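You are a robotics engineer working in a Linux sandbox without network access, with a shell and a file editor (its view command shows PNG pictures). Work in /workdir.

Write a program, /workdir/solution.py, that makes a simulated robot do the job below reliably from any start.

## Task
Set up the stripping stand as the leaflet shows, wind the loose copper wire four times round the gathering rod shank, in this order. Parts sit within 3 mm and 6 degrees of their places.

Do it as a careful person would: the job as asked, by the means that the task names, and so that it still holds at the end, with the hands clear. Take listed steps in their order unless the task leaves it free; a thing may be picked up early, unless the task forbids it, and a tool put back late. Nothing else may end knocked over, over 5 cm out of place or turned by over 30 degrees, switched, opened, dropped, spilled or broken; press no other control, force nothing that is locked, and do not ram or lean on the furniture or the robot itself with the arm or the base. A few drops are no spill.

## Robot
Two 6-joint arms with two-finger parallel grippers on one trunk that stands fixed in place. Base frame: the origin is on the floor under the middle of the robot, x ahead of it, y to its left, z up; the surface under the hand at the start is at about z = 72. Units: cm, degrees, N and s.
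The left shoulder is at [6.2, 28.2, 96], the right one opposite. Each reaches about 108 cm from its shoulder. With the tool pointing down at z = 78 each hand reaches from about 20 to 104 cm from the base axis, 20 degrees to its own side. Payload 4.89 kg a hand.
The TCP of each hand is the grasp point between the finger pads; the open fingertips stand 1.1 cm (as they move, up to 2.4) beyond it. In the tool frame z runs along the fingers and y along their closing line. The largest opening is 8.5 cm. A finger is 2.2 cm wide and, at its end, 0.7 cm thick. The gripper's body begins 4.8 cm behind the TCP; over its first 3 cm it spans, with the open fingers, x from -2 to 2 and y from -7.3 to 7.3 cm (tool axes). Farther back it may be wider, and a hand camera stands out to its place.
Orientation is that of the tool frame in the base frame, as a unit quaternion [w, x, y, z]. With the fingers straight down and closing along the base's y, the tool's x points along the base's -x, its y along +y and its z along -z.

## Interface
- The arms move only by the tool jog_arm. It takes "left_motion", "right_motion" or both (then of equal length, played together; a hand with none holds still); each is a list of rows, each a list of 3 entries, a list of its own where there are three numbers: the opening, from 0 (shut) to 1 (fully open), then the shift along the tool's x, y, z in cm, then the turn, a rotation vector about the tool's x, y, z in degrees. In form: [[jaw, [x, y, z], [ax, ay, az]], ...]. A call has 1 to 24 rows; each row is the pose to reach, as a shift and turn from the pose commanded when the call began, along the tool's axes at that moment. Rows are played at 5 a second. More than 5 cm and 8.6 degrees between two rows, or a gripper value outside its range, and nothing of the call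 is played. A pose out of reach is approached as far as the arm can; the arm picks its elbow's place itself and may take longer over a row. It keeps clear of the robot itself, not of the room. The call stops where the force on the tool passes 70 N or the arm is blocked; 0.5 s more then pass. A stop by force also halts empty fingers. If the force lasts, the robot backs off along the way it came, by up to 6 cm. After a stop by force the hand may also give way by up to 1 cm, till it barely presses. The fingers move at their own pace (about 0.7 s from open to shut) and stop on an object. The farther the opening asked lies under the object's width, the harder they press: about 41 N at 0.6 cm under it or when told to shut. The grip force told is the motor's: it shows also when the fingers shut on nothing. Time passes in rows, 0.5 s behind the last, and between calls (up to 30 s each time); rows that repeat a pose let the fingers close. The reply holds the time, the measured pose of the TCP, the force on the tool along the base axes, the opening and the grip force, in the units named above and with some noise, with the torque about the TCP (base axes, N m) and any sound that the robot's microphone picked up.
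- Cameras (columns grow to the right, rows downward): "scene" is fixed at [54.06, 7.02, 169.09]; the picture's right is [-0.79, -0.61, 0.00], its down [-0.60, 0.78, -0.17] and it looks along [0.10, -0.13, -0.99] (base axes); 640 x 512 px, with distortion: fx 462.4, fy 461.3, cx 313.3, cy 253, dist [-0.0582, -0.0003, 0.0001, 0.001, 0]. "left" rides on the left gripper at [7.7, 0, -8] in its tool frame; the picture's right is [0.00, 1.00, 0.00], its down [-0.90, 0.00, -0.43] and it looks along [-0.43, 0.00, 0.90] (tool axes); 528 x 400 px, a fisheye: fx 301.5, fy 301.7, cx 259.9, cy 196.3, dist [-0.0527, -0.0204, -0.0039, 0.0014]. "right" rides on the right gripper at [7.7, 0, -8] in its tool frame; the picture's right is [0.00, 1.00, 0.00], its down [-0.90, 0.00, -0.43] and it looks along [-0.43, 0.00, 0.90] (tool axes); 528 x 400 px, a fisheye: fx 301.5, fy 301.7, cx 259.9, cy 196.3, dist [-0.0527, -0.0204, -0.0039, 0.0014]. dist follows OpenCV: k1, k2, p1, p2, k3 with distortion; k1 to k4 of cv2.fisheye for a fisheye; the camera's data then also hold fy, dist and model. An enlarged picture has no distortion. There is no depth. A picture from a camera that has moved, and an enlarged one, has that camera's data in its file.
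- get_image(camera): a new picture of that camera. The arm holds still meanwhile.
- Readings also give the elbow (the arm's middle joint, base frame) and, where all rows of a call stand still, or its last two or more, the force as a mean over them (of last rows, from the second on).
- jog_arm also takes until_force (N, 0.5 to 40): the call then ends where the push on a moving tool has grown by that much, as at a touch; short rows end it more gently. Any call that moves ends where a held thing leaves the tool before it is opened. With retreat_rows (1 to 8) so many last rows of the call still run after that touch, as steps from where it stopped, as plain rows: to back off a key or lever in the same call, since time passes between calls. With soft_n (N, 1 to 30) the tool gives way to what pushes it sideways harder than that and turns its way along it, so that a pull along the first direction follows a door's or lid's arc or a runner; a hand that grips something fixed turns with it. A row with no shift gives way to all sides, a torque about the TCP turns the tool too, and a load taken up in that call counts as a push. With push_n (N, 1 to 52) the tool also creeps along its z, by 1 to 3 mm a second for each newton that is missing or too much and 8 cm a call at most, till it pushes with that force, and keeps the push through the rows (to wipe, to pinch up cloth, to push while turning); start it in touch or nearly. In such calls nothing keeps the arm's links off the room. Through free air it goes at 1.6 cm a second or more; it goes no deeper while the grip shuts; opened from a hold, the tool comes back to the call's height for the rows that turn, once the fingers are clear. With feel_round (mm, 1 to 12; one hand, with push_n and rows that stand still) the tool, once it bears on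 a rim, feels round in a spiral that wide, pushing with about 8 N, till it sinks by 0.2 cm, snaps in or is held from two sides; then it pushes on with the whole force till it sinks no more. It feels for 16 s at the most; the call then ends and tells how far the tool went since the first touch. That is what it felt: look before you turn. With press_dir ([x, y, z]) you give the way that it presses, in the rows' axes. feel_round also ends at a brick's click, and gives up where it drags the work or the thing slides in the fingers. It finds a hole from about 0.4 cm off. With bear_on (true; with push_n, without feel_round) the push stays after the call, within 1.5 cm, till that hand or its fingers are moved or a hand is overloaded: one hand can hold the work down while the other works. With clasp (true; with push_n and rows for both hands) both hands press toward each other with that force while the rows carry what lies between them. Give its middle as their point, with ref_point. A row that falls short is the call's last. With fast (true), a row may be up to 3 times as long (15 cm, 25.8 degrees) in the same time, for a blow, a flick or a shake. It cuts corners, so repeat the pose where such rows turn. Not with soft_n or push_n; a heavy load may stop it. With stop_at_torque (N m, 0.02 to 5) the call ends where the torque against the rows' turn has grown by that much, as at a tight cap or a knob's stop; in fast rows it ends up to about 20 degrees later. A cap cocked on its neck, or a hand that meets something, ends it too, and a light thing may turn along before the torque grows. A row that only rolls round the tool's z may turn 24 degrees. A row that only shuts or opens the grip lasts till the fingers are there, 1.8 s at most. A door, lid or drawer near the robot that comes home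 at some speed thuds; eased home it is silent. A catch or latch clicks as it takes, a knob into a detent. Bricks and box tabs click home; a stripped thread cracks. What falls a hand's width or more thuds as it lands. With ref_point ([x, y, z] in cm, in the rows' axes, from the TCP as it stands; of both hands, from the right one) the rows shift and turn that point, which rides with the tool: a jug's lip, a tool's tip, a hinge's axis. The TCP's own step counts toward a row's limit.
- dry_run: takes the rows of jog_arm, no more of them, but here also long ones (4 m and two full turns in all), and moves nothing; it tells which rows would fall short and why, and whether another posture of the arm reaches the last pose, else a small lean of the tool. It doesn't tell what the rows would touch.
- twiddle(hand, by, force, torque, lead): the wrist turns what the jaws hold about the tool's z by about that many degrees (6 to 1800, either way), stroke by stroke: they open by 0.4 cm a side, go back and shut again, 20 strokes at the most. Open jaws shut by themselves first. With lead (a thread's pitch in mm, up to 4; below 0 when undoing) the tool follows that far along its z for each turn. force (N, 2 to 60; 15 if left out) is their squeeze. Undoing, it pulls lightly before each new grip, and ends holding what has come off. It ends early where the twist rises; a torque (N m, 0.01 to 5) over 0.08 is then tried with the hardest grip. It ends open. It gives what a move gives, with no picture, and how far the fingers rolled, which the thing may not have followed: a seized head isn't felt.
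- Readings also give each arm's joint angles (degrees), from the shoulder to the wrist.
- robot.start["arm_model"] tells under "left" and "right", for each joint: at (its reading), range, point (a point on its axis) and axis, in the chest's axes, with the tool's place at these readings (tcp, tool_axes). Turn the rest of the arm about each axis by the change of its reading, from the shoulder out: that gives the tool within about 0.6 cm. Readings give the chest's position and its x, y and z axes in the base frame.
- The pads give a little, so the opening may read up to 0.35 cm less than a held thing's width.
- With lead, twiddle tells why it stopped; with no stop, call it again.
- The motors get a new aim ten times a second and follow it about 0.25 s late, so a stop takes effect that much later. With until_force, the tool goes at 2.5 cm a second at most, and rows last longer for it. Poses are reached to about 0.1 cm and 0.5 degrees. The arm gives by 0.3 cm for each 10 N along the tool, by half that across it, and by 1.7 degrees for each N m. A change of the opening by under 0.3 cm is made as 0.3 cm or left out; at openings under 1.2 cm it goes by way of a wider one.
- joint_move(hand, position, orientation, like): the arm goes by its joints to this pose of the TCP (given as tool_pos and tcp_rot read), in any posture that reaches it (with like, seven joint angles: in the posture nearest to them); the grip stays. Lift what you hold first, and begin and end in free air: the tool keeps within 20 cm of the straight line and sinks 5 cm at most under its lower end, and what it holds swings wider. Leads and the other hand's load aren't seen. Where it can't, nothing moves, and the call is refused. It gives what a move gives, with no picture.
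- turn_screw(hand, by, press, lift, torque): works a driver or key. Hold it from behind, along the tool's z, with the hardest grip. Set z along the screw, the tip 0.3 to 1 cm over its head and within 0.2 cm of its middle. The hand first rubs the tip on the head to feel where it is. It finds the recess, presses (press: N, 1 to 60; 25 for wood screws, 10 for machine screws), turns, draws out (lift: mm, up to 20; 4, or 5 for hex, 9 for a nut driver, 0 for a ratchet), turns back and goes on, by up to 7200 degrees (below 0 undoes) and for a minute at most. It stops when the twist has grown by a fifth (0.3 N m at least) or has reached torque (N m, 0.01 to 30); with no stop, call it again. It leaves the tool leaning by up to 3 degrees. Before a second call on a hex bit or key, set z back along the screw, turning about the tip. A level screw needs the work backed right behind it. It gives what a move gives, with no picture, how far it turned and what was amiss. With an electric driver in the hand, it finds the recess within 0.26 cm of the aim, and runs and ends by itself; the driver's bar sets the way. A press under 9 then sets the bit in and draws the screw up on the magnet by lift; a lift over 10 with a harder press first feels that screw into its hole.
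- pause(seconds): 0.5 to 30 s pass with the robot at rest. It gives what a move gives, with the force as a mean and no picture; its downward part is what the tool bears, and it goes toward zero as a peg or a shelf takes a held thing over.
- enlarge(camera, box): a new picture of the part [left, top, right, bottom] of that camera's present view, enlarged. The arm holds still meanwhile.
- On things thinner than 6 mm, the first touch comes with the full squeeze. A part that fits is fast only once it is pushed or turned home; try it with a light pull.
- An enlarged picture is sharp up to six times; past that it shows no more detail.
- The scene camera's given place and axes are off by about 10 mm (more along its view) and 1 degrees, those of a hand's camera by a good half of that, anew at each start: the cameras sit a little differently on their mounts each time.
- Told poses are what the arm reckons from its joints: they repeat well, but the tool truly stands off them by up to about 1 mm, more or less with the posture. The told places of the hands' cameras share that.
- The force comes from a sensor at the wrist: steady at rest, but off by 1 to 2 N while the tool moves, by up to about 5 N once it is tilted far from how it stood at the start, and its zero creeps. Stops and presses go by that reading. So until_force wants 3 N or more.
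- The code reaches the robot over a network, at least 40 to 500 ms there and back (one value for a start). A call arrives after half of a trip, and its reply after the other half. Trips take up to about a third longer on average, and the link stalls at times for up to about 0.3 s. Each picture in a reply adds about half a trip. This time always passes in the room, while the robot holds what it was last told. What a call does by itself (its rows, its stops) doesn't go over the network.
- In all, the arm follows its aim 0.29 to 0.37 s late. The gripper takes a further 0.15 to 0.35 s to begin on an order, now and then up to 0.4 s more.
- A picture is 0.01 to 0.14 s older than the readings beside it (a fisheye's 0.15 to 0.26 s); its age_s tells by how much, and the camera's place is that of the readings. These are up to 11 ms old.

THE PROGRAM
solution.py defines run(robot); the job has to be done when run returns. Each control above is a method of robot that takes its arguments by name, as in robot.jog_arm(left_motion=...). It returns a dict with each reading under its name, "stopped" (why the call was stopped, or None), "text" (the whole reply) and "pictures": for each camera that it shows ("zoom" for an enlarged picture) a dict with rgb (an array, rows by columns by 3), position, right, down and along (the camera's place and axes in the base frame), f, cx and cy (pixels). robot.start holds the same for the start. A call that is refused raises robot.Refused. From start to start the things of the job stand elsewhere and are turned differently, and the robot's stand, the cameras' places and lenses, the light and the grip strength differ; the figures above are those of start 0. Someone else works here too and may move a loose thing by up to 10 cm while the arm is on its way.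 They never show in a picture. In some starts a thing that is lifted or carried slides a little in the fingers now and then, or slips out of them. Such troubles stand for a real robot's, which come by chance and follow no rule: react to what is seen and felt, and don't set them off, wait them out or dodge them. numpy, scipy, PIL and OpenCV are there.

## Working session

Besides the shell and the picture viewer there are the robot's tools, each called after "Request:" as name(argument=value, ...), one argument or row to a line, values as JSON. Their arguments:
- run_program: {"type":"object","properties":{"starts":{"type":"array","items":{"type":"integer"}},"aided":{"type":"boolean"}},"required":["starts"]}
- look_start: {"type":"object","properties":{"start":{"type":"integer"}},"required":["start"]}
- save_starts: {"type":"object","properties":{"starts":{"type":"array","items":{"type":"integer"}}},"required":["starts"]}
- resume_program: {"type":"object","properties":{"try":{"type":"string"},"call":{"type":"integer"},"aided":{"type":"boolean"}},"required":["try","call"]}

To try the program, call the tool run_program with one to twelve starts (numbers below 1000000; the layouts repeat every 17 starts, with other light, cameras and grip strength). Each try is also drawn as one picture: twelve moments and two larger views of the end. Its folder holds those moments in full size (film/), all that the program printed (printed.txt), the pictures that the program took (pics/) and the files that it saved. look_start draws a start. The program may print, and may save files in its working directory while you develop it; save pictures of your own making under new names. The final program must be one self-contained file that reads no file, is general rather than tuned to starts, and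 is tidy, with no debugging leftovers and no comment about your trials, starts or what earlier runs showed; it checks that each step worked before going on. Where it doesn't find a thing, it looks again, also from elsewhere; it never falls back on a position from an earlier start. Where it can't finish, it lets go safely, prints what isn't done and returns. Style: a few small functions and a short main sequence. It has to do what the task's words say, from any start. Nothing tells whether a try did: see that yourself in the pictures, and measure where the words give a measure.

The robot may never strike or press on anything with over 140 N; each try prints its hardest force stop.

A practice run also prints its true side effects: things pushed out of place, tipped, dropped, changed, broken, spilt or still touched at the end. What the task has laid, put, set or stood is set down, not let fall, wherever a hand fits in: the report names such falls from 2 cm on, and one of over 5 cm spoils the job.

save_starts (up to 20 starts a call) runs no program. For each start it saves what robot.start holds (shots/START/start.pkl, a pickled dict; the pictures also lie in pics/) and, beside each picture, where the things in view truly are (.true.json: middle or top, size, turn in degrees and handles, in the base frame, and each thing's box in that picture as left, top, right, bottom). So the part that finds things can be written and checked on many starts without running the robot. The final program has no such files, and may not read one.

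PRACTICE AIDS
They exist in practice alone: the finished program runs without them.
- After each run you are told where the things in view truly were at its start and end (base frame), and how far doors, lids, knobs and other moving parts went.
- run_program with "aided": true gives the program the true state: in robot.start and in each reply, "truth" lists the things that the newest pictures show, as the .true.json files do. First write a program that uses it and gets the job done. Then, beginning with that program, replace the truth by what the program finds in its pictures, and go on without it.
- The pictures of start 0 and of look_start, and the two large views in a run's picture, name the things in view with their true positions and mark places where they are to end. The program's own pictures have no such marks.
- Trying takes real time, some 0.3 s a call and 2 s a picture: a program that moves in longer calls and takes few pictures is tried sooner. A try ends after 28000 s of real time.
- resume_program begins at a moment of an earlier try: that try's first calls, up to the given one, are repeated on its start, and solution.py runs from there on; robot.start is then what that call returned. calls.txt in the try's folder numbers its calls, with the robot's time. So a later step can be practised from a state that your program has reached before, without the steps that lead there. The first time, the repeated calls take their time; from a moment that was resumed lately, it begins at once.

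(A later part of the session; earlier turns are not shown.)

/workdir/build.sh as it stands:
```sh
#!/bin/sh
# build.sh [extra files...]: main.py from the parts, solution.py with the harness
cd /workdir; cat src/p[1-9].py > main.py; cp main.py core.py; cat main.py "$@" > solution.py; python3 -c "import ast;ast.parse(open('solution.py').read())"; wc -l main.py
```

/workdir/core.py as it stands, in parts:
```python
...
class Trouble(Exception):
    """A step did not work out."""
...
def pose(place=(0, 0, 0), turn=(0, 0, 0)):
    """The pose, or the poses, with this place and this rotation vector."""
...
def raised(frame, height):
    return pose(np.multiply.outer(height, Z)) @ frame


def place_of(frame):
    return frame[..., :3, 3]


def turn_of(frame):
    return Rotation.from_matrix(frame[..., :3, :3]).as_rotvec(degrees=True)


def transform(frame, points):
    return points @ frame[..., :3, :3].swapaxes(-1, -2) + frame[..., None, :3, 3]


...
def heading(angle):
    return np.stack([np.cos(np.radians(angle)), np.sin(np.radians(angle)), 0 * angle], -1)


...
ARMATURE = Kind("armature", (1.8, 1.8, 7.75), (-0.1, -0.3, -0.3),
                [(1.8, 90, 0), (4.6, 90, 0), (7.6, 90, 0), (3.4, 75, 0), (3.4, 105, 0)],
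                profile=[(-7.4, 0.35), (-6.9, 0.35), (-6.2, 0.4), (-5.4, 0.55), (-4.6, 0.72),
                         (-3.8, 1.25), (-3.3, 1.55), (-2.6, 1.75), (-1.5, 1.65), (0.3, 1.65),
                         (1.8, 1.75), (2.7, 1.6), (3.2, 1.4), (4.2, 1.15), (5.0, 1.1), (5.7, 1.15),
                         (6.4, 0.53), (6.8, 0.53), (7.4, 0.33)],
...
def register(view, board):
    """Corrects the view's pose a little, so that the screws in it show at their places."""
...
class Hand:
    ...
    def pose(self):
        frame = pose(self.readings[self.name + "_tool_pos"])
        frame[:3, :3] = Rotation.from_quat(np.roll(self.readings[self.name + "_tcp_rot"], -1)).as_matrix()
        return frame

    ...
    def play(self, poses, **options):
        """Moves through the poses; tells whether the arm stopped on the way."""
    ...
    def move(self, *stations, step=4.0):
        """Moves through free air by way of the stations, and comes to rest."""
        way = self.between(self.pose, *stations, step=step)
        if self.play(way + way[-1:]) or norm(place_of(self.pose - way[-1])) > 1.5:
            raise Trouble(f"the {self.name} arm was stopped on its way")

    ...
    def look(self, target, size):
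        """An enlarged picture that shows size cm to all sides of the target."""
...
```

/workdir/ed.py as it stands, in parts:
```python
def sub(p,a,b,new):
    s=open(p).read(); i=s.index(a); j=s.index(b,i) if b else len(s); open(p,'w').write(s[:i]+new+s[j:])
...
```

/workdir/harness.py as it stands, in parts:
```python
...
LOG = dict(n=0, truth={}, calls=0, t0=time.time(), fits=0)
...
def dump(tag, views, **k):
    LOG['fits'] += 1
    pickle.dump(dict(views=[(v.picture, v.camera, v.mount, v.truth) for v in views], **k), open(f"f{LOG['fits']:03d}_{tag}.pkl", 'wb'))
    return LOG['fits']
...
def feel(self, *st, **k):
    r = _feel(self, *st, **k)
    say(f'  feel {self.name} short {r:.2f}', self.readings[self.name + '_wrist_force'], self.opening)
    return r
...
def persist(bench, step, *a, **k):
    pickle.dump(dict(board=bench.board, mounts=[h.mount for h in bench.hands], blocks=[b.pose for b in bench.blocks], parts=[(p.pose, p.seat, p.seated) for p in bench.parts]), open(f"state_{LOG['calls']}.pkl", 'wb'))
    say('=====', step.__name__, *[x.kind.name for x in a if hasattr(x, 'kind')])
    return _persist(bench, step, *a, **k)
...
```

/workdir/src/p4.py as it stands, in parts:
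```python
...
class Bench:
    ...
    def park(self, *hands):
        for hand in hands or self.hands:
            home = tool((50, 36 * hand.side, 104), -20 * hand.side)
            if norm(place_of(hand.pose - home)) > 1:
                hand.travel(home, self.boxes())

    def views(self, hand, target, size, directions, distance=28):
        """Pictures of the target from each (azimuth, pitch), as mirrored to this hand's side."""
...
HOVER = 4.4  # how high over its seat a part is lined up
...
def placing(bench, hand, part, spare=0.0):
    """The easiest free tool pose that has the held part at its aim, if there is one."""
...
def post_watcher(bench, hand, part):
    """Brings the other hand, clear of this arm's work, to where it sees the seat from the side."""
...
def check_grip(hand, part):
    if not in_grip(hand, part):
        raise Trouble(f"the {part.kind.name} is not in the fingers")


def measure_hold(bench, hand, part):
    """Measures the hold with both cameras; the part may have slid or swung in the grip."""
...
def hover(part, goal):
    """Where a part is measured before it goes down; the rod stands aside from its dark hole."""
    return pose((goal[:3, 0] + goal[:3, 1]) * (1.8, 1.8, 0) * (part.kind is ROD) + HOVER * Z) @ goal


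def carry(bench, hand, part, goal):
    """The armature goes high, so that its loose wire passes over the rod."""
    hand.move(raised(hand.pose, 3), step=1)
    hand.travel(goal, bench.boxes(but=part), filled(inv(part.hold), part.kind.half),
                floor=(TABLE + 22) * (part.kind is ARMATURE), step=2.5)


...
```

```bash
cd /workdir && cat src/p4.py src/p9.py
```

```text
# ---------------------------------------------------------------- the bench

class Thing:
    """A thing on the bench. A part has a seat; once it is to be moved, it also has an aim,
    a hold (the tool's pose in its own frame) and its width between the fingers."""

    def __init__(self, kind, frame=None, seat=None):
        self.kind, self.pose, self.seat, self.seated = kind, frame, seat, False
        self.aim, self.hold, self.width = None, None, None


class Bench:
    """The two hands, and what is known of the things in front of them."""

    def __init__(self, robot):
        readings = dict(robot.start)
        self.hands = [Hand(robot, name, readings) for name in ("left", "right")]
        self.board, self.blocks, self.parts, self.surveys = None, [], [], 0

    def other(self, hand):
        return self.hands[hand is self.hands[0]]

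    def boxes(self, but=None):
        if not self.blocks:
            return [(pose((80, 0, TABLE)), (40, 60, 17))]
        things = [Thing(BOARD, self.board), *self.blocks, *self.parts]
        return [TABLE_BOX] + [(thing.pose, thing.kind.half) for thing in things
                              if thing is not but and thing.pose is not None]

    def park(self, *hands):
        for hand in hands or self.hands:
            home = tool((50, 36 * hand.side, 104), -20 * hand.side)
            if norm(place_of(hand.pose - home)) > 1:
                hand.travel(home, self.boxes())

    def views(self, hand, target, size, directions, distance=28):
        """Pictures of the target from each (azimuth, pitch), as mirrored to this hand's side."""
        self.park(self.other(hand))
        views = []
        for azimuth, pitch in directions:
            hand.travel(hand.vantage(target, azimuth * hand.side, pitch, distance, self.boxes()),
                        self.boxes(), jaw=8.5)
            views.append(hand.look(target, size))
        return views

    def overview(self):
        """Wide pictures of the whole table, from other places each time."""
        self.surveys += 1
        shift = 20 * np.sin(2.0 * (self.surveys - 1))
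        return [view for hand in self.hands for y, direction in ((20, (140, 62)), (-2, (175, 70)))
                for view in self.views(hand, np.array([80 - abs(shift) / 2, y * hand.side, 74]), 32,
                                       [np.add(direction, (shift, 0))], 52)]


def find_board(bench):
    """Finds the board, measures it and the cameras' mounts by its screws, and lists the parts."""
    wide = bench.overview()
    board, score = search(BOARD, wide)
    if score < 0.3:
        raise Trouble("the board was not found")
    close = [view for hand in bench.hands[::-1]
             for view in bench.views(hand, place_of(board), 15, [(230, 66), (160, 52), (90, 62)], 30)]
    board, mounts = calibrate(close, board)
    twins = board @ turned(Z, [0, 180])
    bench.board = board = twins[np.argmax(sum(match(BOARD, twins, view, 0.2) for view in close))]
    for eye in bench.hands:
        eye.mount = mounts[eye.name]
    for view in wide:
        view.mount = mounts[view.camera]
    seats = zip((FORK, FORK, ROD, ARMATURE), (*FORK_SEATS, ROD_SEAT, ARMATURE_SEAT))
    bench.parts = [Thing(kind, None, board @ seat) for kind, seat in seats]
    survey(bench, wide)


def occupied(bench, part):
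    """The boxes in which the middle of this part cannot lie."""
    return [(bench.board, BOARD.half + 0.2)] + [
        (other.pose, other.kind.half + 1.5 * (other.kind is part.kind)) for other in bench.parts
        if other is not part and other.pose is not None]


def survey(bench, views):
    """Notes where the blocks and the parts that are not yet seated are."""
    bench.blocks = [Thing(kind, search(kind, views)[0]) for kind in (FORK_BLOCK, ROD_BLOCK)]
    homes = {FORK: bench.blocks[0].pose @ pose([(2.5, 0, 4.1), (-2.5, 0, 4.1)], 90 * Z),
             ROD: [bench.blocks[1].pose @ pose(7.15 * Z)], ARMATURE: []}
    loose = [part for part in bench.parts if not part.seated]
    for part in loose:
        part.pose = None
    for part in loose:
        found, score = search(part.kind, views, hints=[*homes[part.kind], part.seat],
                              taken=occupied(bench, part))
        part.pose = found if score > 0.25 else None


def locate(bench, part):
    """Measures a loose part from close by."""
    if part.pose is None:
        raise Trouble(f"the {part.kind.name} was not found")
    target = place_of(part.pose)
    hand = bench.hands[int(target[1] < bench.board[1, 3])]
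    views = bench.views(hand, target, 13, [(115, 55), (200, 58)])
    found, score = search(part.kind, views, target, 4, [part.pose], occupied(bench, part))
    if score < 0.4:
        raise Trouble(f"the {part.kind.name} is not where it was seen")
    part.pose = found


# ---------------------------------------------------------------- seating the parts

HOVER = 4.4  # how high over its seat a part is lined up


def holds(kind):
    """Tool poses in a part's frame that grip it, with their widths and their want of depth."""
    rolls = range(0, 360, 90 if kind is FORK else 15)
    tilts = range(60 * (kind is ARMATURE), 121, 6)
    depths = (1.4,) if kind is ARMATURE else (1.6, 0.8, 0.3, 0, -0.2, -0.4, -0.6)
    roll, tilt, flip, depth = grid(rolls, tilts, (0, 180), depths).T
    width = 2 * kind.half[(roll % 180 == 0).astype(int)]
    frames = pose(kind.grip * Z) @ turned(Z, roll) @ turned(Y, tilt) @ DOWN @ turned(Z, flip)
    return frames @ raised(pose(), depth - fingertip(width)), width, depths[0] - depth


def twins(kind):
    """The turns after which a part fits its seat as well, and how unwelcome each is."""
    rolls = np.arange(-60, 61, 4) if kind is ARMATURE else np.arange(0, 360, 180 if kind is FORK else 10)
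    return turned(Z, rolls), (rolls / 15) ** 2 * (kind is ARMATURE)


def fits(bench, part, frame, margin):
    """Whether the hand, open for the part or shut on it, can come down to the pose."""
    wide = transform(raised(frame, [0, 2.5, 5]), hand_points(part.width + part.kind.slack))
    shut = transform(frame, hand_points(part.width))
    return all(clearance(body, bench.boxes(but=part)) > margin for body in (shut, wide))


def placing(bench, hand, part, spare=0.0):
    """The easiest free tool pose that has the held part at its aim, if there is one."""
    turns, price = twins(part.kind)
    frames = part.aim @ turns @ part.hold
    efforts = hand.effort(frames, spare) + price
    for i in np.argsort(efforts)[:min(12, np.isfinite(efforts).sum())]:
        if fits(bench, part, frames[i], 0.1 + 0.5 * spare):
            return frames[i]
    return None


def plan(bench, part, aim):
    """Chooses the hold and the hand, if any, with which the part is best brought to the aim."""
    frames, widths, shallow = holds(part.kind)
    turns, price = twins(part.kind)
    part.aim, options = aim, []
    for hand in bench.hands:
        placings = (hand.effort((aim @ turns)[:, None] @ frames).T + price).min(1)
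        for lying in part.pose @ turned(X, [0, 180] if part.kind is ROD else [0]):
            efforts = hand.effort(lying @ frames) + placings + 3 * shallow
            options += [(efforts[i], hand, lying, frames[i], widths[i])
                        for i in np.flatnonzero(np.isfinite(efforts))]
    for _, hand, part.pose, part.hold, part.width in sorted(options, key=lambda option: option[0]):
        if fits(bench, part, part.pose @ part.hold, 0.1) and placing(bench, hand, part, 1) is not None:
            return hand
    return None


def post_watcher(bench, hand, part):
    """Brings the other hand, clear of this arm's work, to where it sees the seat from the side."""
    watcher, target = bench.other(hand), place_of(part.seat) + 2 * Z
    own = bearing(place_of(hand.pose @ CAMERA) - target)
    azimuth = max(watcher.side * np.array([85, 110, 135]), key=lambda a: abs(heading(a - own)[1]))
    arm = pose(place_of(part.seat) + (0, 40 * hand.side, 0)), (80, 49, 80)
    boxes = [arm] + bench.boxes(but=part) + hand_boxes(hand.pose, 5)
    watcher.travel(watcher.vantage(target, azimuth, 40, 32, boxes), bench.boxes(but=part), jaw=8.5)


def take(bench, hand, part):
    """Looks once more from above the part, then grips it."""
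    hand.travel(raised(part.pose @ part.hold, 7), bench.boxes(), jaw=8.5)
    view = hand.look(place_of(part.pose), 9)
    if refine(part.kind, part.pose, [view], (0.1, 0.1, 0.05, 1, 1, 1))[1][0] < 0.3:
        raise Trouble(f"the {part.kind.name} has been moved")
    hand.grip(part.width + part.kind.slack)
    if hand.feel(part.pose @ part.hold, force=8, step=0.5) > 0.4:
        raise Trouble(f"something is in the way of the {part.kind.name}")
    hand.grip(max(part.width - 1.2, 0))
    check_grip(hand, part)


def in_grip(hand, part):
    return -0.55 < hand.opening - part.width < 0.4


def check_grip(hand, part):
    if not in_grip(hand, part):
        raise Trouble(f"the {part.kind.name} is not in the fingers")


def measure_hold(bench, hand, part):
    """Measures the hold with both cameras; the part may have slid or swung in the grip."""
    guess = hand.pose @ inv(part.hold)
    views = [register(eye.look(place_of(guess) - 2 * Z, 12), bench.board) for eye in bench.hands]
    span = WHOLE if part.kind is ARMATURE else (-99, -0.5)
    found = [refine(part.kind, guess, views, spread, hand.pose, span)
             for spread in ((0.2, 0.1, 0.4, 0, 2, 0), (0.6, 0.1, 1.2, 0, 18, 0))]
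    held, scores = max(found, key=lambda fit: fit[1].sum())
    if scores.mean() < 0.25:
        raise Trouble(f"the {part.kind.name} was not seen in the hand")
    part.hold = inv(held) @ hand.pose


def hover(part, goal):
    """Where a part is measured before it goes down; the rod stands aside from its dark hole."""
    return pose((goal[:3, 0] + goal[:3, 1]) * (1.8, 1.8, 0) * (part.kind is ROD) + HOVER * Z) @ goal


def carry(bench, hand, part, goal):
    """The armature goes high, so that its loose wire passes over the rod."""
    hand.move(raised(hand.pose, 3), step=1)
    hand.travel(goal, bench.boxes(but=part), filled(inv(part.hold), part.kind.half),
                floor=(TABLE + 22) * (part.kind is ARMATURE), step=2.5)


def insert(bench, hand, part):
    """Carries the held part over its seat, lines it up by eye, and lowers it until it sits."""
    goal = placing(bench, hand, part)
    carry(bench, hand, part, hover(part, goal))
    post_watcher(bench, hand, part)
    past_fork = pose(0.2 * bench.board[:3, 1] * (part.kind is ARMATURE))
    for _ in range(7):
        check_grip(hand, part)
        measure_hold(bench, hand, part)
        aimed, goal = goal, placing(bench, hand, part)
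        if goal is None:
            raise Trouble(f"the {part.kind.name} has swung too far in the grip")
        if norm(place_of(goal - aimed)) < 0.7 and norm(turn_of(inv(aimed) @ goal)) < 5:
            hand.move(past_fork @ raised(goal, HOVER - 1), step=1.5)
            hand.feel(past_fork @ raised(goal, 0.5), goal, raised(goal, -1.2))
            if hand.pose[2, 3] > goal[2, 3] + 1.4 and part.kind is not ARMATURE:
                hand.play([hand.pose], push_n=8, feel_round=3, press_dir=(-hand.pose[2, :3]).tolist())
            check_grip(hand, part)
            if -0.9 < hand.pose[2, 3] - goal[2, 3] < 0.45:
                return
        hand.move(raised(hand.pose, max(goal[2, 3] + HOVER - hand.pose[2, 3], 0)), hover(part, goal), step=1.5)
    raise Trouble(f"the {part.kind.name} did not go into its seat")


def set_down(bench, hand, part, goal):
    """Sets the held part down with the tool at the goal, or else on whatever is under it."""
    with contextlib.suppress(Trouble):
        bench.park(bench.other(hand))
        carry(bench, hand, part, hand.within_reach(raised(goal, HOVER)))
    if in_grip(hand, part):
        hand.feel(raised(hand.pose, TABLE - hand.pose[2, 3]), force=8, step=0.5)


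def release(hand, part):
    hand.grip(part.width + part.kind.slack)
    hand.move(hand.within_reach(raised(hand.pose, 7)), step=2)


def bring(bench, hand, part):
    """Takes the part to its aim. If that fails, the part is put back."""
    bench.park(bench.other(hand))
    try:
        take(bench, hand, part)
        if part.aim is part.seat:
            insert(bench, hand, part)
        else:
            set_down(bench, hand, part, placing(bench, hand, part))
    except Trouble:
        if in_grip(hand, part):
            set_down(bench, hand, part, part.pose @ part.hold)
        raise
    finally:
        release(hand, part)


def drag(bench, part):
    """Presses shut fingers on a lying part, and draws it away from what it lies against."""
    def room(shift):
        scraping = min(clearance(body + shift / 3, boxes), clearance(body + shift, boxes), 0)
        return min(clearance(body + shift, boxes), 4) + 3 * scraping - 0.2 * shift[0]

    boxes, body = bench.boxes(but=part)[1:], filled(raised(part.pose, 0.2), part.kind.half)
    shift = max(7 * heading(np.arange(0, 360, 15)), key=room)
    hand = bench.hands[int(part.pose[1, 3] < bench.board[1, 3])]
    top = place_of(part.pose) + (abs(part.pose[2, :2]) @ part.kind.half[:2] + fingertip(0)) * Z
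    frames = [hand.within_reach(tool(top + aside * shift, yaw), fingertip(0))
              for aside in (0, 0.07, 0.14) for yaw in range(-90, 91, 15)]
    frame = max(frames, key=lambda at: min(clearance(transform(at, hand_points(0)), boxes), 0.1))
    bench.park(bench.other(hand))
    hand.travel(raised(frame, 4), bench.boxes(), jaw=0)
    hand.feel(raised(frame, -1.5), force=4)
    hand.play(hand.between(hand.pose, pose(shift) @ hand.pose, step=0.4), push_n=6)
    hand.move(hand.within_reach(raised(hand.pose, 7)), step=2)


def rearrange(bench, part):
    """Gets a part that lies awkwardly to a free spot beside the board, its top toward the robot."""
    spots = transform(bench.board, grid((-9, -6, -3), np.r_[-29:-17:2, 19:31:2], [0]))
    spot = spots[gaps(spots, bench.boxes(but=part)[1:]).argmax()] + part.kind.half[0] * Z
    axle = part.pose[:3, 2]
    level = turned(Y, np.degrees(np.arcsin(axle[2]))) @ turned(Z, -bearing(axle))
    level = level @ pose(-place_of(part.pose)) @ part.pose
    for yaw in (180, 225, 135, 270, 90):
        hand = plan(bench, part, pose(spot, yaw * Z) @ level)
        if hand:
            return bring(bench, hand, part)
    drag(bench, part)


def inspect(bench, parts):
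    """Measures parts at their seats, and notes whether they sit there."""
    views = [register(view, bench.board) for hand in bench.hands
             for view in bench.views(hand, place_of(bench.board) + 4 * Z, 14, [(135, 50)], 32)]
    for part in parts:
        found, scores = refine(part.kind, part.seat, views, (0.3, 0.3, 0.3, 3, 3, 3), span=part.kind.standing)
        offset = place_of(found - part.seat)
        part.seated = scores.mean() > 0.3 and norm(offset[:2]) < 0.8 and abs(offset[2]) < 0.5
        part.pose = found if part.seated else part.pose


def seat(bench, part):
    """Takes a part from wherever it is and sets it into its seat."""
    locate(bench, part)
    hand = plan(bench, part, part.seat)
    if hand is None:
        rearrange(bench, part)
        raise Trouble(f"the {part.kind.name} lay awkwardly and had to be moved first")
    bring(bench, hand, part)
    part.pose = part.seat
    inspect(bench, [part])
    if not part.seated:
        raise Trouble(f"the {part.kind.name} does not sit in its seat")


# ---------------------------------------------------------------- the job

def persist(bench, step, *arguments, tries=10):
    """Does a step; after a trouble, it looks over the table anew and tries again."""
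    for attempt in range(tries):
        try:
            if attempt and bench.parts:
                survey(bench, bench.overview())
            return step(bench, *arguments)
        except Trouble as trouble:
            print(f"Trouble: {trouble}.")
    raise Trouble(f"gave up after {tries} tries")


def run(robot):
    bench = Bench(robot)
    persist(bench, find_board, tries=3)
    for part in bench.parts:
        persist(bench, seat, part)
    bench.park()
```

```bash
cd /workdir && cat harness.py devlib.py ed.py; cat tmp/snip.py; cat expc.py | head -120; ls
```

```text
# ======== dev harness (never in the final program)
import pickle, time, traceback
np.set_printoptions(precision=2, suppress=True, linewidth=200)
LOG = dict(n=0, truth={}, calls=0, t0=time.time(), fits=0)
def say(*a):
    print(f"[{LOG['calls']}|{LOG['readings']['time_s']:.0f}]", *a, flush=True)
class Spy:
    def __init__(s, robot): s.robot = robot; s.start = robot.start; s.Refused = robot.Refused
    def __getattr__(s, name):
        def call(**k):
            r = getattr(s.robot, name)(**k); LOG['calls'] += 1
            if r.get('truth'): LOG['truth'] = r['truth']
            if 'pictures' in r and r['pictures']: LOG['pic_truth'] = r.get('truth')
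            extra = [x for x in r['text'].split('\n') if any(w in x.lower() for w in ('sound', 'thud', 'click', 'fell short', 'falls short', 'reach'))]
            if name == 'jog_arm' and (extra or r['stopped'] and 'until_force' not in k): say('   !', (r['stopped'] or '')[:110], [x[:140] for x in extra])
            if 'push_n' in k: say('   push:', r['stopped'], r['text'][:200].replace('\n', ' | ') if 'feel_round' in k else '', r['left_tool_pos' if 'left_motion' in k else 'right_tool_pos'])
            return r
        return call
_view = View.__init__
def view_init(self, picture, camera, mount):
    _view(self, picture, camera, mount); LOG['n'] += 1; self.n = LOG['n']; self.truth = LOG.get('pic_truth'); self.picture = {k: v for k, v in picture.items()}
View.__init__ = view_init
NAMES = {'fork': 'stand fork', 'rod': 'gathering rod', 'armature': 'scorched armature', 'fork block': 'slotted block', 'rod block': 'rod block'}
def versus(kind, T, views):
    c = [t for v in views[::-1] for t in (v.truth or []) if t['name'] == NAMES.get(kind.name)]
    if not c: return ''
    t = min(c, key=lambda t: norm(place_of(T) - t['centre']))
    return f"err {place_of(T) - t['centre']} true yaw {t.get('yaw')} tilt {t.get('tilt')}"
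def dump(tag, views, **k):
    LOG['fits'] += 1
    pickle.dump(dict(views=[(v.picture, v.camera, v.mount, v.truth) for v in views], **k), open(f"f{LOG['fits']:03d}_{tag}.pkl", 'wb'))
    return LOG['fits']
_search, _refine = search, refine
def search(kind, views, *a, **k):
    global refine
    refine = _refine
    T, s = _search(kind, views, *a, **k)
    refine = spy_refine
    n = dump('search', views, kind=kind.name, a=a, k=k, T=T) if len(kind.rests) > 1 else ''
    if len(kind.rests) > 1 and (a or LOG['calls'] > 45 or s < .45): say(f'search{n}', kind.name, f'{s:.2f}', place_of(T), 'z', T[:3, 2], versus(kind, T, views))
    return T, s
def spy_refine(kind, guess, views, spread, about=None, span=(-99, 99)):
    T, s = _refine(kind, guess, views, spread, about, span)
    n = dump('refine', views, kind=kind.name, guess=guess, spread=spread, about=about, span=span, T=T)
    say(f'  fit{n}', kind.name, s, 'moved', place_of(T - guess), turn_of(T @ inv(guess)).round(1), versus(kind, T, views))
    return T, s
refine = spy_refine
_plan = plan
def plan(bench, part, aim):
    t = time.time(); hand = _plan(bench, part, aim)
    if hand is None: say('no plan'); return None
    a, b = hand.posture(part.pose @ part.hold), hand.posture(placing(bench, hand, part))
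    say('plan', hand.name, f'w {part.width} pick yaw {a[3]:.0f} lean {a[4].round()} place yaw {b[3]:.0f} lean {b[4].round()} {time.time() - t:.1f}s')
    return hand
_feel = Hand.feel
def feel(self, *st, **k):
    r = _feel(self, *st, **k)
    say(f'  feel {self.name} short {r:.2f}', self.readings[self.name + '_wrist_force'], self.opening)
    return r
Hand.feel = feel
_bench = Bench.__init__
def bench_init(self, robot):
    _bench(self, robot); LOG['readings'] = self.hands[0].readings; LOG['bench'] = self
Bench.__init__ = bench_init
_persist = persist
def persist(bench, step, *a, **k):
    pickle.dump(dict(board=bench.board, mounts=[h.mount for h in bench.hands], blocks=[b.pose for b in bench.blocks], parts=[(p.pose, p.seat, p.seated) for p in bench.parts]), open(f"state_{LOG['calls']}.pkl", 'wb'))
    say('=====', step.__name__, *[x.kind.name for x in a if hasattr(x, 'kind')])
    return _persist(bench, step, *a, **k)
def restore(robot, state):
    robot.start = robot.pause(seconds=0.5)
    bench = Bench(robot); bench.board = state['board']
    for h, m in zip(bench.hands, state['mounts']): h.mount = m
    bench.blocks = [Thing(k, p) for k, p in zip((FORK_BLOCK, ROD_BLOCK), state['blocks'])]
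    for k, (p, s, d) in zip((FORK, FORK, ROD, ARMATURE), state['parts']):
        bench.parts.append(Thing(k, p, s)); bench.parts[-1].seated = d
    return bench
_run = run
def run(robot):
    try:
        _run(Spy(robot))
    except Exception:
        print(traceback.format_exc()[-700:])
    say('end', f"real {time.time() - LOG['t0']:.0f}s", 'pictures', LOG['n'])
from core import *
import pickle,glob,time,json
def truth_of(start):
    tr=[]
    for f in glob.glob(f'shots/{start%17}/pics/*.true.json'):
        for t in json.load(open(f))['things']:
            if not any(t['name']==u['name'] and t.get('centre')==u.get('centre') for u in tr): tr.append(t)
    return tr
def draw(view,items,scale=1):
    im=np.clip(view.rgb[...,::-1],0,255).astype(np.uint8).copy()
    im=cv2.resize(im,None,fx=scale,fy=scale,interpolation=cv2.INTER_CUBIC)
    for kind,T in items:
        eye=transform(inv(T),place_of(view.frame)[None]); side=unit(np.cross(kind.axis,unit(kind.base-eye)))
        e=transform(T,kind.base+kind.core*np.sign(side)+kind.radius*side)
        for u,v in (view.pixels(e)+.5)*scale-.5:
            if abs(u)<5000 and abs(v)<5000: cv2.circle(im,(int(u*16),int(v*16)),20,(255,255,0),-1,cv2.LINE_AA,4)
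    return im
def survey_data(d):
    keep,_=pickle.load(open(d+'/views.pkl','rb'))
    V=[(View(p,c,pose()),tag) for p,c,tag in keep]
    wide=[v for v,t in V if t=='wide']; cal=[v for v,t in V if t=='cal']
    b,_=search(BOARD,wide); b,m=calibrate(cal,b)
    for v in wide: v.mount=m[v.camera]
    return wide,cal,b
KINDS={k.name:k for k in (FORK,ROD,ARMATURE,BOARD,FORK_BLOCK,ROD_BLOCK)}
def load(f):
    d=pickle.load(open(glob.glob(f)[0],'rb')); d['V']=[View(p,c,m) for p,c,m,t in d['views']]; d['truth']=[t for p,c,m,t in d['views']]; d['K']=KINDS.get(d.get('kind')); return d
def sheet(ims,out,n=None):
    n=n or len(ims); ims=list(ims)+[np.zeros_like(ims[0])]*(-len(ims)%n)
    cv2.imwrite(out,np.vstack([np.hstack(ims[i:i+n]) for i in range(0,len(ims),n)]))
def boxdraw(im,v,boxes,scale=1,col=(0,255,255)):
    for F,h in boxes:
        c=transform(F,grid(*[(-x,x) for x in h])); p=(v.pixels(c)+.5)*scale-.5
        for i in range(8):
            for j in range(i):
                if bin(i^j).count('1')==1: cv2.line(im,tuple(int(x) for x in p[i]),tuple(int(x) for x in p[j]),col,1,cv2.LINE_AA)
    return im
def sub(p,a,b,new):
    s=open(p).read(); i=s.index(a); j=s.index(b,i) if b else len(s); open(p,'w').write(s[:i]+new+s[j:])
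def rep(p,a,new):
    s=open(p).read(); assert s.count(a)==1,(a,s.count(a)); open(p,'w').write(s.replace(a,new))
def _run(robot):
    bench = restore(robot, STATE)
    part = bench.parts[1]; bench.blocks[0].pose = pose((62.6,-19.4,73.1), 6*Z)
    part.pose = pose((73.43,-13.34,73.34), 7*Z) @ turned(Y, 90)
    bench.parts[1].seat = pose((0, 0.27, 0)) @ bench.parts[1].seat
    persist(bench, seat, part, tries=6)
    part = bench.parts[2]
    part.seat = pose((0.25, 0.2, 0)) @ part.seat
    persist(bench, seat, part, tries=3)
T0 = time.time()
def st(b, h, tag=''):
    l = b.last
    print(tag, l['time_s'], l[h + '_tool_pos'], l[h + '_wrist_force'], l[h + '_ft_torque'], l[h + '_opening'], l[h + '_grip_force'], (l['stopped'] or '')[:70], [x for x in l['text'].split('\n') if not x.startswith(('left', 'right', 'chest', 'time', 'stopped'))], round(time.time() - T0))
B = np.array([73.76, -0.02, 74.8]); by = 0.18
at = lambda x, y, z: B + rz(by) @ [x, y, z]
def wake(robot):
    r = robot.pause(seconds=0.5)
    robot.start.update(r)
    return Bot(robot)
def aim(b, name, cam, P, half):
    if cam == 'scene':
        pic = b.scene if hasattr(b, 'scene') else b.snap('scene', 'scene')
        b.scene = pic
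    else:
        p, R = b.pose(cam)
        pic = dict(position=p + R @ CAM_AT, right=R @ [0, 1, 0], down=R @ [-.903, 0, -.43], along=R @ CAM_AXIS, f=301.5, cx=260, cy=196, model='fisheye', dist=[-0.0527, -0.0204, -0.0039, 0.0014])
    u, v = project(pic, P)[0]
    k = half * pic['f'] / np.linalg.norm(P - pic['position'])
    W, H = (640, 512) if cam == 'scene' else (528, 400)
    return b.snap(name, cam, [max(0, u - k), max(0, v - k), min(W, u + k), min(H, v + k)])
def look_R(eye, target):
    d = np.array(target, float) - eye; d /= np.linalg.norm(d)
    yaw = np.degrees(np.arctan2(d[1], d[0])); dep = np.degrees(np.arcsin(-d[2]))
    R = down(yaw, -(64.54 - dep))
    return np.array(eye) - R @ CAM_AT, R
def stretch(h, p, R):
    S = np.array([6.0, 42.0 if h == 'left' else -42.0, 96.0])
    W = np.array(p) - 24.23 * R[:, 2] - S
    side = 1 if h == 'left' else -1
    a = np.arctan2(W[1], W[0]) + side * np.arcsin(12.75 / np.hypot(W[0], W[1]))
    f = np.array([np.cos(a), np.sin(a), 0]); n = np.array([-f[1], f[0], 0])
    ax = np.cross(R[:, 2], n); ax /= np.linalg.norm(ax)
    Q = W - 10.0 * ax
    return np.hypot(Q @ f, Q[2])
def leaned(h, p, R, lim=79.5):
    d = np.array(p)[:2] - [6, 42 if h == 'left' else -42]; d /= np.linalg.norm(d)
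    for a in np.arange(0, 45, .5):
        Q = Rot.from_rotvec(np.array([d[1], -d[0], 0]) * a, degrees=True).as_matrix() @ R
        if stretch(h, p, Q) < lim: break
    return Q
def wind(b, h, rod, R, rad, z, t0, t1, tag, yaw=lambda t: 0, speed=2.2, every=2):
    def f(t):
        tip = rod + [rad(t) * np.cos(np.pi - 2 * np.pi * t), rad(t) * np.sin(np.pi - 2 * np.pi * t), z(t) - 74.8]
        Q = rz(yaw(t)) @ R
        Q = leaned(h, tip + [0, 0, 2.4], Q)
        return tip - 2.4 * Q[:, 2], Q
    for k in range(int(t0 * 4), int(t1 * 4)):
        n = max(5, int(np.ceil(rad(k / 4) * np.pi / 2 / speed)))
        b.follow(h, b.path(h, [f(k / 4 + i / 4 / n) for i in range(1, n + 1)]), **({})); st(b, h, (k + 1) / 4)
        if k % every == every - 1 or k == int(t1 * 4) - 1:
            aim(b, f'{tag}{k:02d}', 'right', rod + [0, 0, 7], 7)
        if np.linalg.norm(b.last[h + '_wrist_force']) > 18: break
build.sh
cal0.py
core.py
dev.sh
dev_survey.py
devlib.py
ed.py
exp.py
expc.py
harness.py
lib0.py
main.py
mont.py
pics
runs
shots
solution.py
src
start0
t1.py
t2.py
t3.py
t4.py
t5.py
t6.py
t7.py
t8.py
t9.py
tmp
```

```bash
cd /workdir; ls runs runs/007_start29 runs/019_start21 runs/019_start23
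```

```text
runs:
002_start12
003_start12
004_start12
005_start12
006_start29
006_start46
007_start29
008_start29
009_start29
010_start29
011_start29
012_start17
012_start18
012_start19
012_start20
012_start21
012_start22
012_start23
012_start24
012_start25
013_start26
013_start27
013_start28
013_start30
013_start31
013_start32
013_start33
013_start63
014_start26
014_start27
014_start28
014_start30
014_start31
014_start32
014_start33
014_start63
015_start17
015_start21
015_start22
016_start18
016_start19
016_start20
016_start23
016_start24
016_start25
016_start26
016_start27
016_start28
016_start30
016_start32
016_start63
017_start17
017_start21
018_start17
018_start21
019_start21
019_start23
019_start28
019_start46
020_start46
021_start46
022_start46
023_start46
024_start46
025_start46

runs/007_start29:
calls.txt
film
film.png
pics
printed.txt
scene.pkl
scene.png
solution.py
w0.pkl
w0.png
w1.pkl
w1.png
w2.pkl
w2.png
w3.pkl
w3.png
w4.pkl
w4.png
ws.pkl
ws.png
wz0.pkl
wz0.png
wz1.pkl
wz1.png
wz2.pkl
wz2.png
wz3.pkl
wz3.png
wz4.pkl
wz4.png

runs/019_start21:
calls.txt
f001_search.pkl
f002_search.pkl
f003_search.pkl
f004_search.pkl
f005_search.pkl
f006_refine.pkl
f007_refine.pkl
f008_refine.pkl
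f009_refine.pkl
f010_search.pkl
f011_refine.pkl
f012_refine.pkl
f013_refine.pkl
f014_refine.pkl
f015_refine.pkl
f016_refine.pkl
f017_search.pkl
f018_refine.pkl
f019_refine.pkl
f020_refine.pkl
f021_refine.pkl
f022_search.pkl
f023_refine.pkl
f024_refine.pkl
f025_refine.pkl
f026_refine.pkl
film
film.png
pics
printed.txt
solution.py
state_0.pkl
state_102.pkl
state_23.pkl
state_48.pkl
state_77.pkl

runs/019_start23:
calls.txt
f001_search.pkl
f002_search.pkl
f003_search.pkl
f004_search.pkl
f005_search.pkl
f006_refine.pkl
f007_refine.pkl
f008_refine.pkl
f009_refine.pkl
f010_search.pkl
f011_refine.pkl
f012_refine.pkl
f013_refine.pkl
f014_refine.pkl
f015_search.pkl
f016_refine.pkl
f017_refine.pkl
f018_refine.pkl
f019_refine.pkl
f020_search.pkl
f021_refine.pkl
f022_search.pkl
f023_search.pkl
f024_refine.pkl
f025_refine.pkl
f026_refine.pkl
f027_refine.pkl
film
film.png
pics
printed.txt
solution.py
state_0.pkl
state_23.pkl
state_48.pkl
state_72.pkl
state_97.pkl
```

```bash
cd /workdir && python3 -c "
import cv2,numpy as np
ims=[cv2.imread(f'runs/007_start29/wz{i}.png') for i in range(5)]+[cv2.imread('runs/007_start29/ws.png')]
print([i.shape for i in ims])
ims=[cv2.resize(i,(528,528)) for i in ims]
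cv2.imwrite('tmp/a.png',np.vstack([np.hstack(ims[:3]),np.hstack(ims[3:])]))
"; cat runs/007_start29/solution.py | tail -30; cat runs/010_start29/printed.txt | tail -40 | cut -c1-160
```

```text
[(528, 528, 3), (528, 528, 3), (528, 528, 3), (528, 528, 3), (528, 528, 3), (512, 640, 3)]
B = np.array([73.76, -0.02, 74.8]); by = 0.18
at = lambda x, y, z: B + rz(by) @ [x, y, z]
def wake(robot):
    r = robot.pause(seconds=0.5)
    robot.start.update(r)
    return Bot(robot)
def aim(b, name, cam, P, half):
    if cam == 'scene':
        pic = b.scene if hasattr(b, 'scene') else b.snap('scene', 'scene')
        b.scene = pic
    else:
        p, R = b.pose(cam)
        pic = dict(position=p + R @ CAM_AT, right=R @ [0, 1, 0], down=R @ [-.903, 0, -.43], along=R @ CAM_AXIS, f=301.5, cx=260, cy=196, model='fisheye', dist=[-0.0527, -0.0204, -0.0039, 0.0014])
    u, v = project(pic, P)[0]
    k = half * pic['f'] / np.linalg.norm(P - pic['position'])
    W, H = (640, 512) if cam == 'scene' else (528, 400)
    return b.snap(name, cam, [max(0, u - k), max(0, v - k), min(W, u + k), min(H, v + k)])
def run(robot):
    b = wake(robot)
    h = 'left'
    c = at(-3, 3, 3.5)
    b.jaw[h] = 1
    for i, (yaw, pitch, d) in enumerate([(0, 0, 27), (-60, 0, 27), (-110, 0, 27), (50, 0, 27), (0, -25, 27)]):
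        R = down(yaw, pitch)
        p = eye_pose(c, d, R)
        b.go(h, p, R); st(b, h, p)
        b.snap(f'w{i}', h, [125, 61, 395, 331])
        aim(b, f'wz{i}', h, at(-3, 4, 3.5), 7)
    b.go(h, [60, 32, 100], down(0))
    aim(b, 'ws', 'scene', c, 10)
[ 56.02049344 -31.69154146  98.92807062] 121.9 [56.01, -31.69, 98.88] [0.9, -0.8, 3.5] [-0.23, 0.19, 0.03] 8.51 0.1  [] 22
0.25 126.1 [68.66, 13.57, 87.14] [-0.3, -0.2, 0.2] [-0.04, -0.03, 0.0] 0.0 21.6  [] 30
0.5 128.6 [81.24, 0.93, 87.23] [-1.6, -0.1, -0.1] [0.02, -0.01, 0.0] 0.0 21.9  [] 36
0.75 131.2 [68.69, -11.46, 87.27] [0.4, 2.0, -0.3] [0.16, 0.02, -0.01] 0.0 21.8  [] 42
1.0 133.7 [56.32, 0.93, 87.21] [1.5, -0.7, -0.4] [0.1, 0.06, 0.01] 0.0 21.6  [] 48
1.25 136.3 [68.79, 13.38, 87.24] [-0.4, -2.4, -0.2] [0.04, -0.03, 0.0] 0.0 22.2  [] 55
1.5 138.8 [81.24, 0.99, 87.3] [-3.3, -0.1, -0.6] [0.04, -0.08, 0.01] 0.0 22.0  [] 61
1.75 141.4 [68.76, -11.47, 87.15] [0.0, 2.0, -0.4] [0.03, -0.03, 0.01] 0.0 22.1  [] 68
2.0 143.9 [56.39, 1.0, 87.22] [0.0, -0.5, -0.3] [0.04, -0.15, -0.01] 0.0 21.5  [] 75
2.25 146.5 [68.72, 12.72, 87.19] [0.0, -1.3, -0.4] [-0.06, 0.03, 0.0] 0.0 21.6  [] 83
2.5 149.0 [79.6, 0.89, 87.21] [-0.4, 0.0, -0.7] [0.0, -0.02, 0.01] 0.0 22.1  [] 89
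2.75 151.5 [68.74, -9.04, 87.31] [0.0, 0.9, 0.4] [-0.01, -0.03, 0.0] 0.0 21.8  [] 96
3.0 153.8 [59.48, 0.99, 87.22] [-0.2, -0.5, 0.2] [0.05, -0.13, 0.0] 0.0 22.1  [] 102
3.25 156.0 [68.8, 9.38, 87.16] [-0.5, -0.6, -0.2] [-0.03, -0.01, -0.01] 0.0 22.4  [] 109
3.5 158.1 [76.46, 0.93, 87.27] [-0.5, 0.3, -0.5] [-0.02, 0.03, 0.01] 0.0 21.7  [] 115
3.75 160.1 [68.75, -5.87, 87.2] [0.5, 0.6, 0.6] [0.06, 0.02, 0.0] 0.0 21.0  [] 121
4.0 161.8 [62.63, 1.01, 87.3] [0.4, -0.3, -0.2] [0.01, -0.06, 0.0] 0.0 21.6  [] 125
4.25 163.6 [68.76, 6.22, 87.19] [0.0, -0.4, -0.8] [-0.02, 0.06, -0.01] 0.0 21.7  [] 131
[{'name': 'scorched armature', 'centre': [77.4, 0.3, 79.6], 'size': [15.5, 3.6, 3.6], 'yaw': -89.0, 'tilt': 103, 'foot_top_z': [77.4, 81.8]}, {'name': 'loose co
```

View /workdir/tmp/a.png

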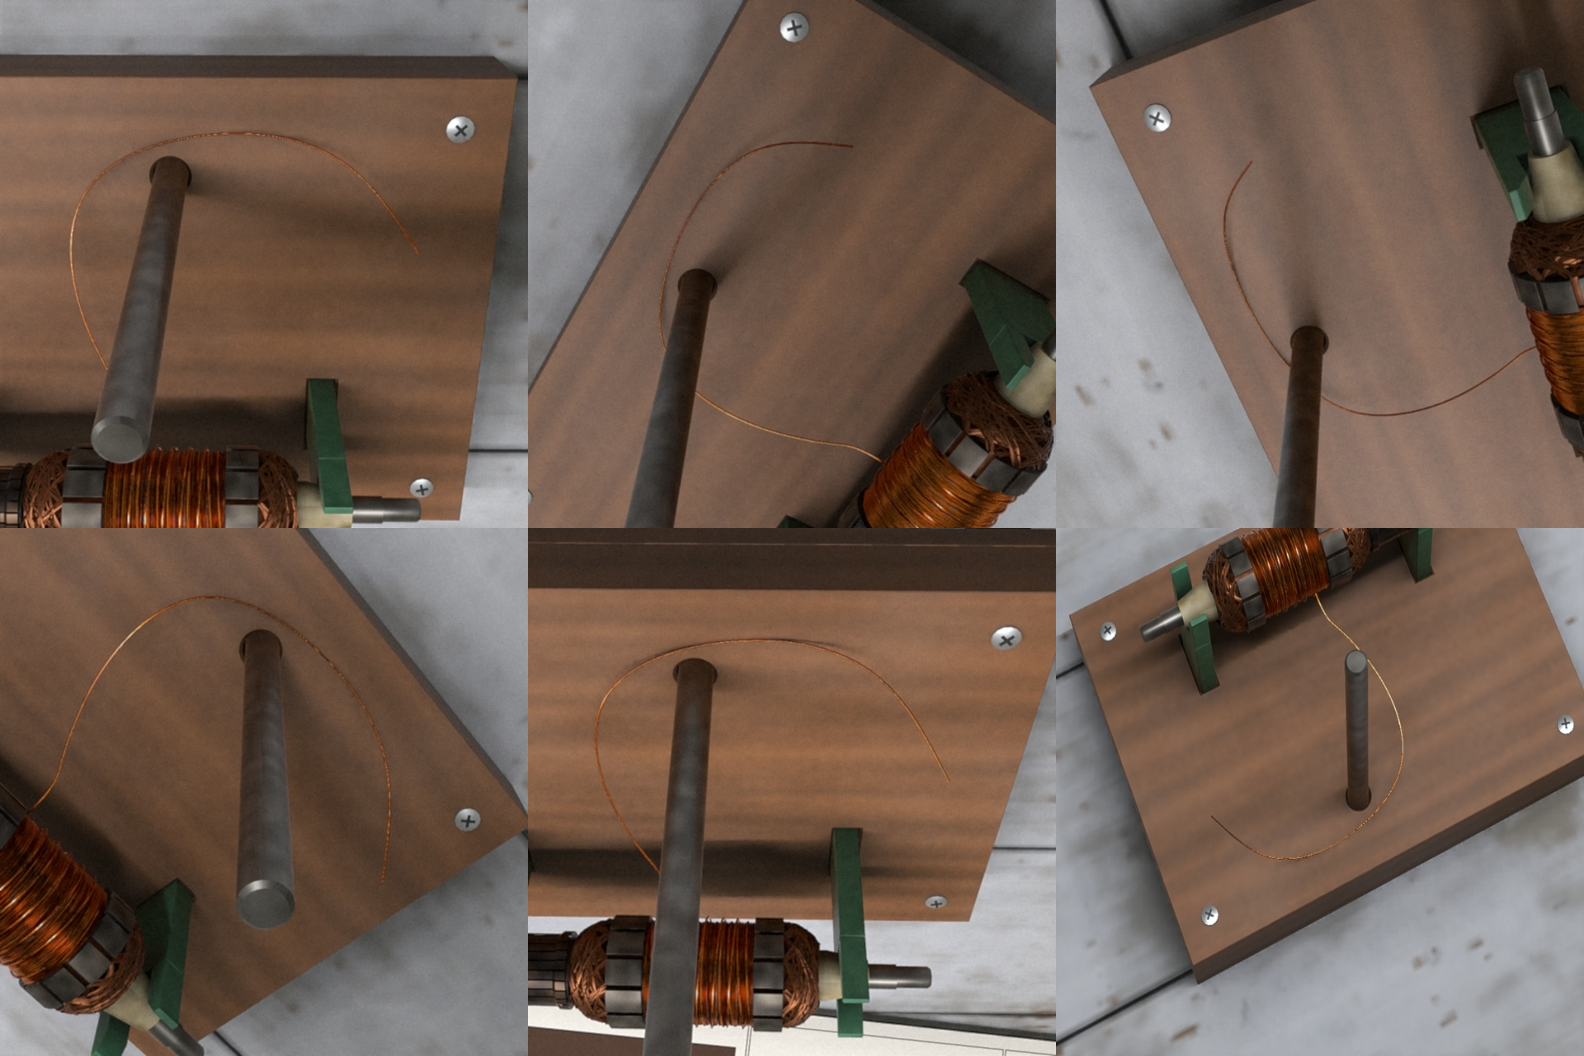

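View /workdir/runs/019_start23/film.png

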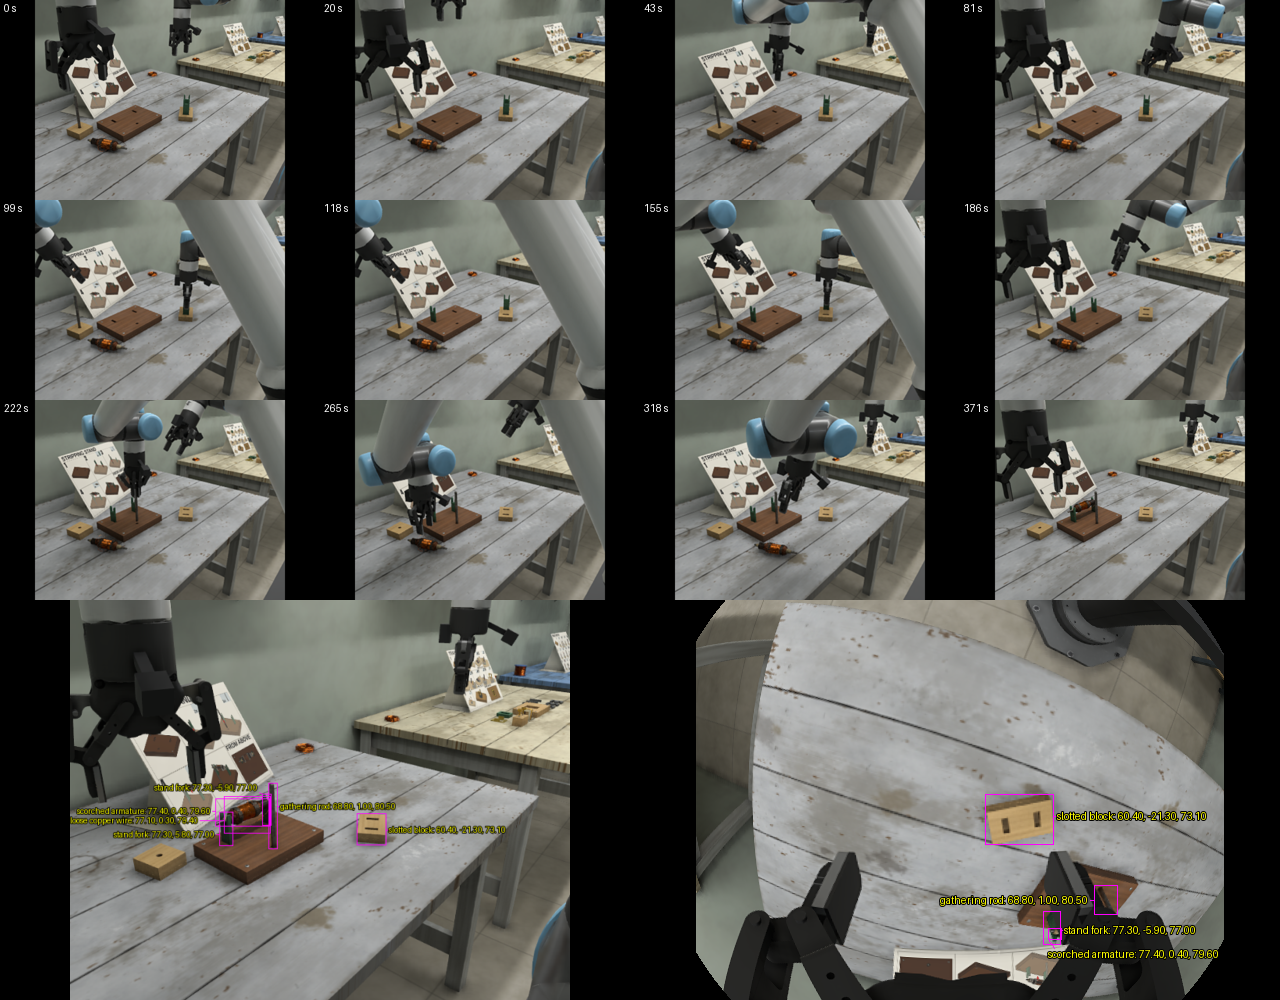

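```bash
cd /workdir && python3 - <<'E'
from ed import *
sub('src/p4.py','def insert(bench, hand, part):','def set_down','''def lower(bench, hand, part, goal):
    """Lowers the part to the goal, and feels for the socket if it lands on the rim."""
    past_fork = pose(0.2 * bench.board[:3, 1] * (part.kind is ARMATURE))
    hand.move(past_fork @ raised(goal, HOVER - 1), step=1.5)
    hand.feel(past_fork @ raised(goal, 0.5), goal, raised(goal, -1.2))
    if hand.pose[2, 3] > goal[2, 3] + 1.4 and goal[2, 2] < -0.9 and part.kind is not ARMATURE:
        hand.play([hand.pose], push_n=8, feel_round=3, press_dir=(-hand.pose[2, :3]).tolist())
    check_grip(hand, part)
    return -0.9 < hand.pose[2, 3] - goal[2, 3] < 0.45


def insert(bench, hand, part):
    """Carries the held part over its seat, lines it up by eye, and lowers it until it sits."""
    goal = placing(bench, hand, part)
    carry(bench, hand, part, hover(part, goal))
    post_watcher(bench, hand, part)
    for attempt in range(8):
        check_grip(hand, part)
        measure_hold(bench, hand, part)
        aimed, goal = goal, placing(bench, hand, part)
        if goal is None:
            raise Trouble(f"the {part.kind.name} has swung too far in the grip")
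        aside = pose(0.12 * heading(137.5 * attempt) * (attempt > 1))
        lined_up = norm(place_of(goal - aimed)) < 0.7 and norm(turn_of(inv(aimed) @ goal)) < 5
        if lined_up and lower(bench, hand, part, aside @ goal):
            return
        hand.move(raised(hand.pose, max(goal[2, 3] + HOVER - hand.pose[2, 3], 0)), hover(part, goal), step=1.5)
    raise Trouble(f"the {part.kind.name} did not go into its seat")


''')
E
cat > tmp/snip2.py <<'E'
QUIET = True
_say = say
def say(*a):
    s = ' '.join(map(str, a))
    LOG.setdefault('f', open('log.txt', 'w')).write(f"[{LOG['calls']}|{LOG['readings']['time_s']:.0f}] {s}\n"); LOG['f'].flush()
    if s.startswith(('   !', '   push', 'end')): _say(s[:150])
_full = _run
def _run(robot):
    _full(robot)
    bench = LOG['bench']
    persist(bench, lambda b: None)
    target = transform(bench.board, np.array([[-2, 1.5, 5.0]]))[0]
    V = []
    for hand in bench.hands:
        for d in [(180, 82), (130, 62), (75, 66), (205, 50)]:
            V += [register(v, bench.board) for v in bench.views(hand, target, 13, [d], 28)]
            V.append(register(hand.look(target, 8), bench.board))
    dump('wire', V, board=bench.board, parts=[p.pose for p in bench.parts])
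    bench.park()
E
sed -i "s/LOG.setdefault('f', open('log.txt', 'w')).write/(LOG.get('f') or LOG.setdefault('f', open('log.txt', 'w'))).write/" tmp/snip2.py
./build.sh harness.py tmp/snip2.py
```

```text
851 main.py
```

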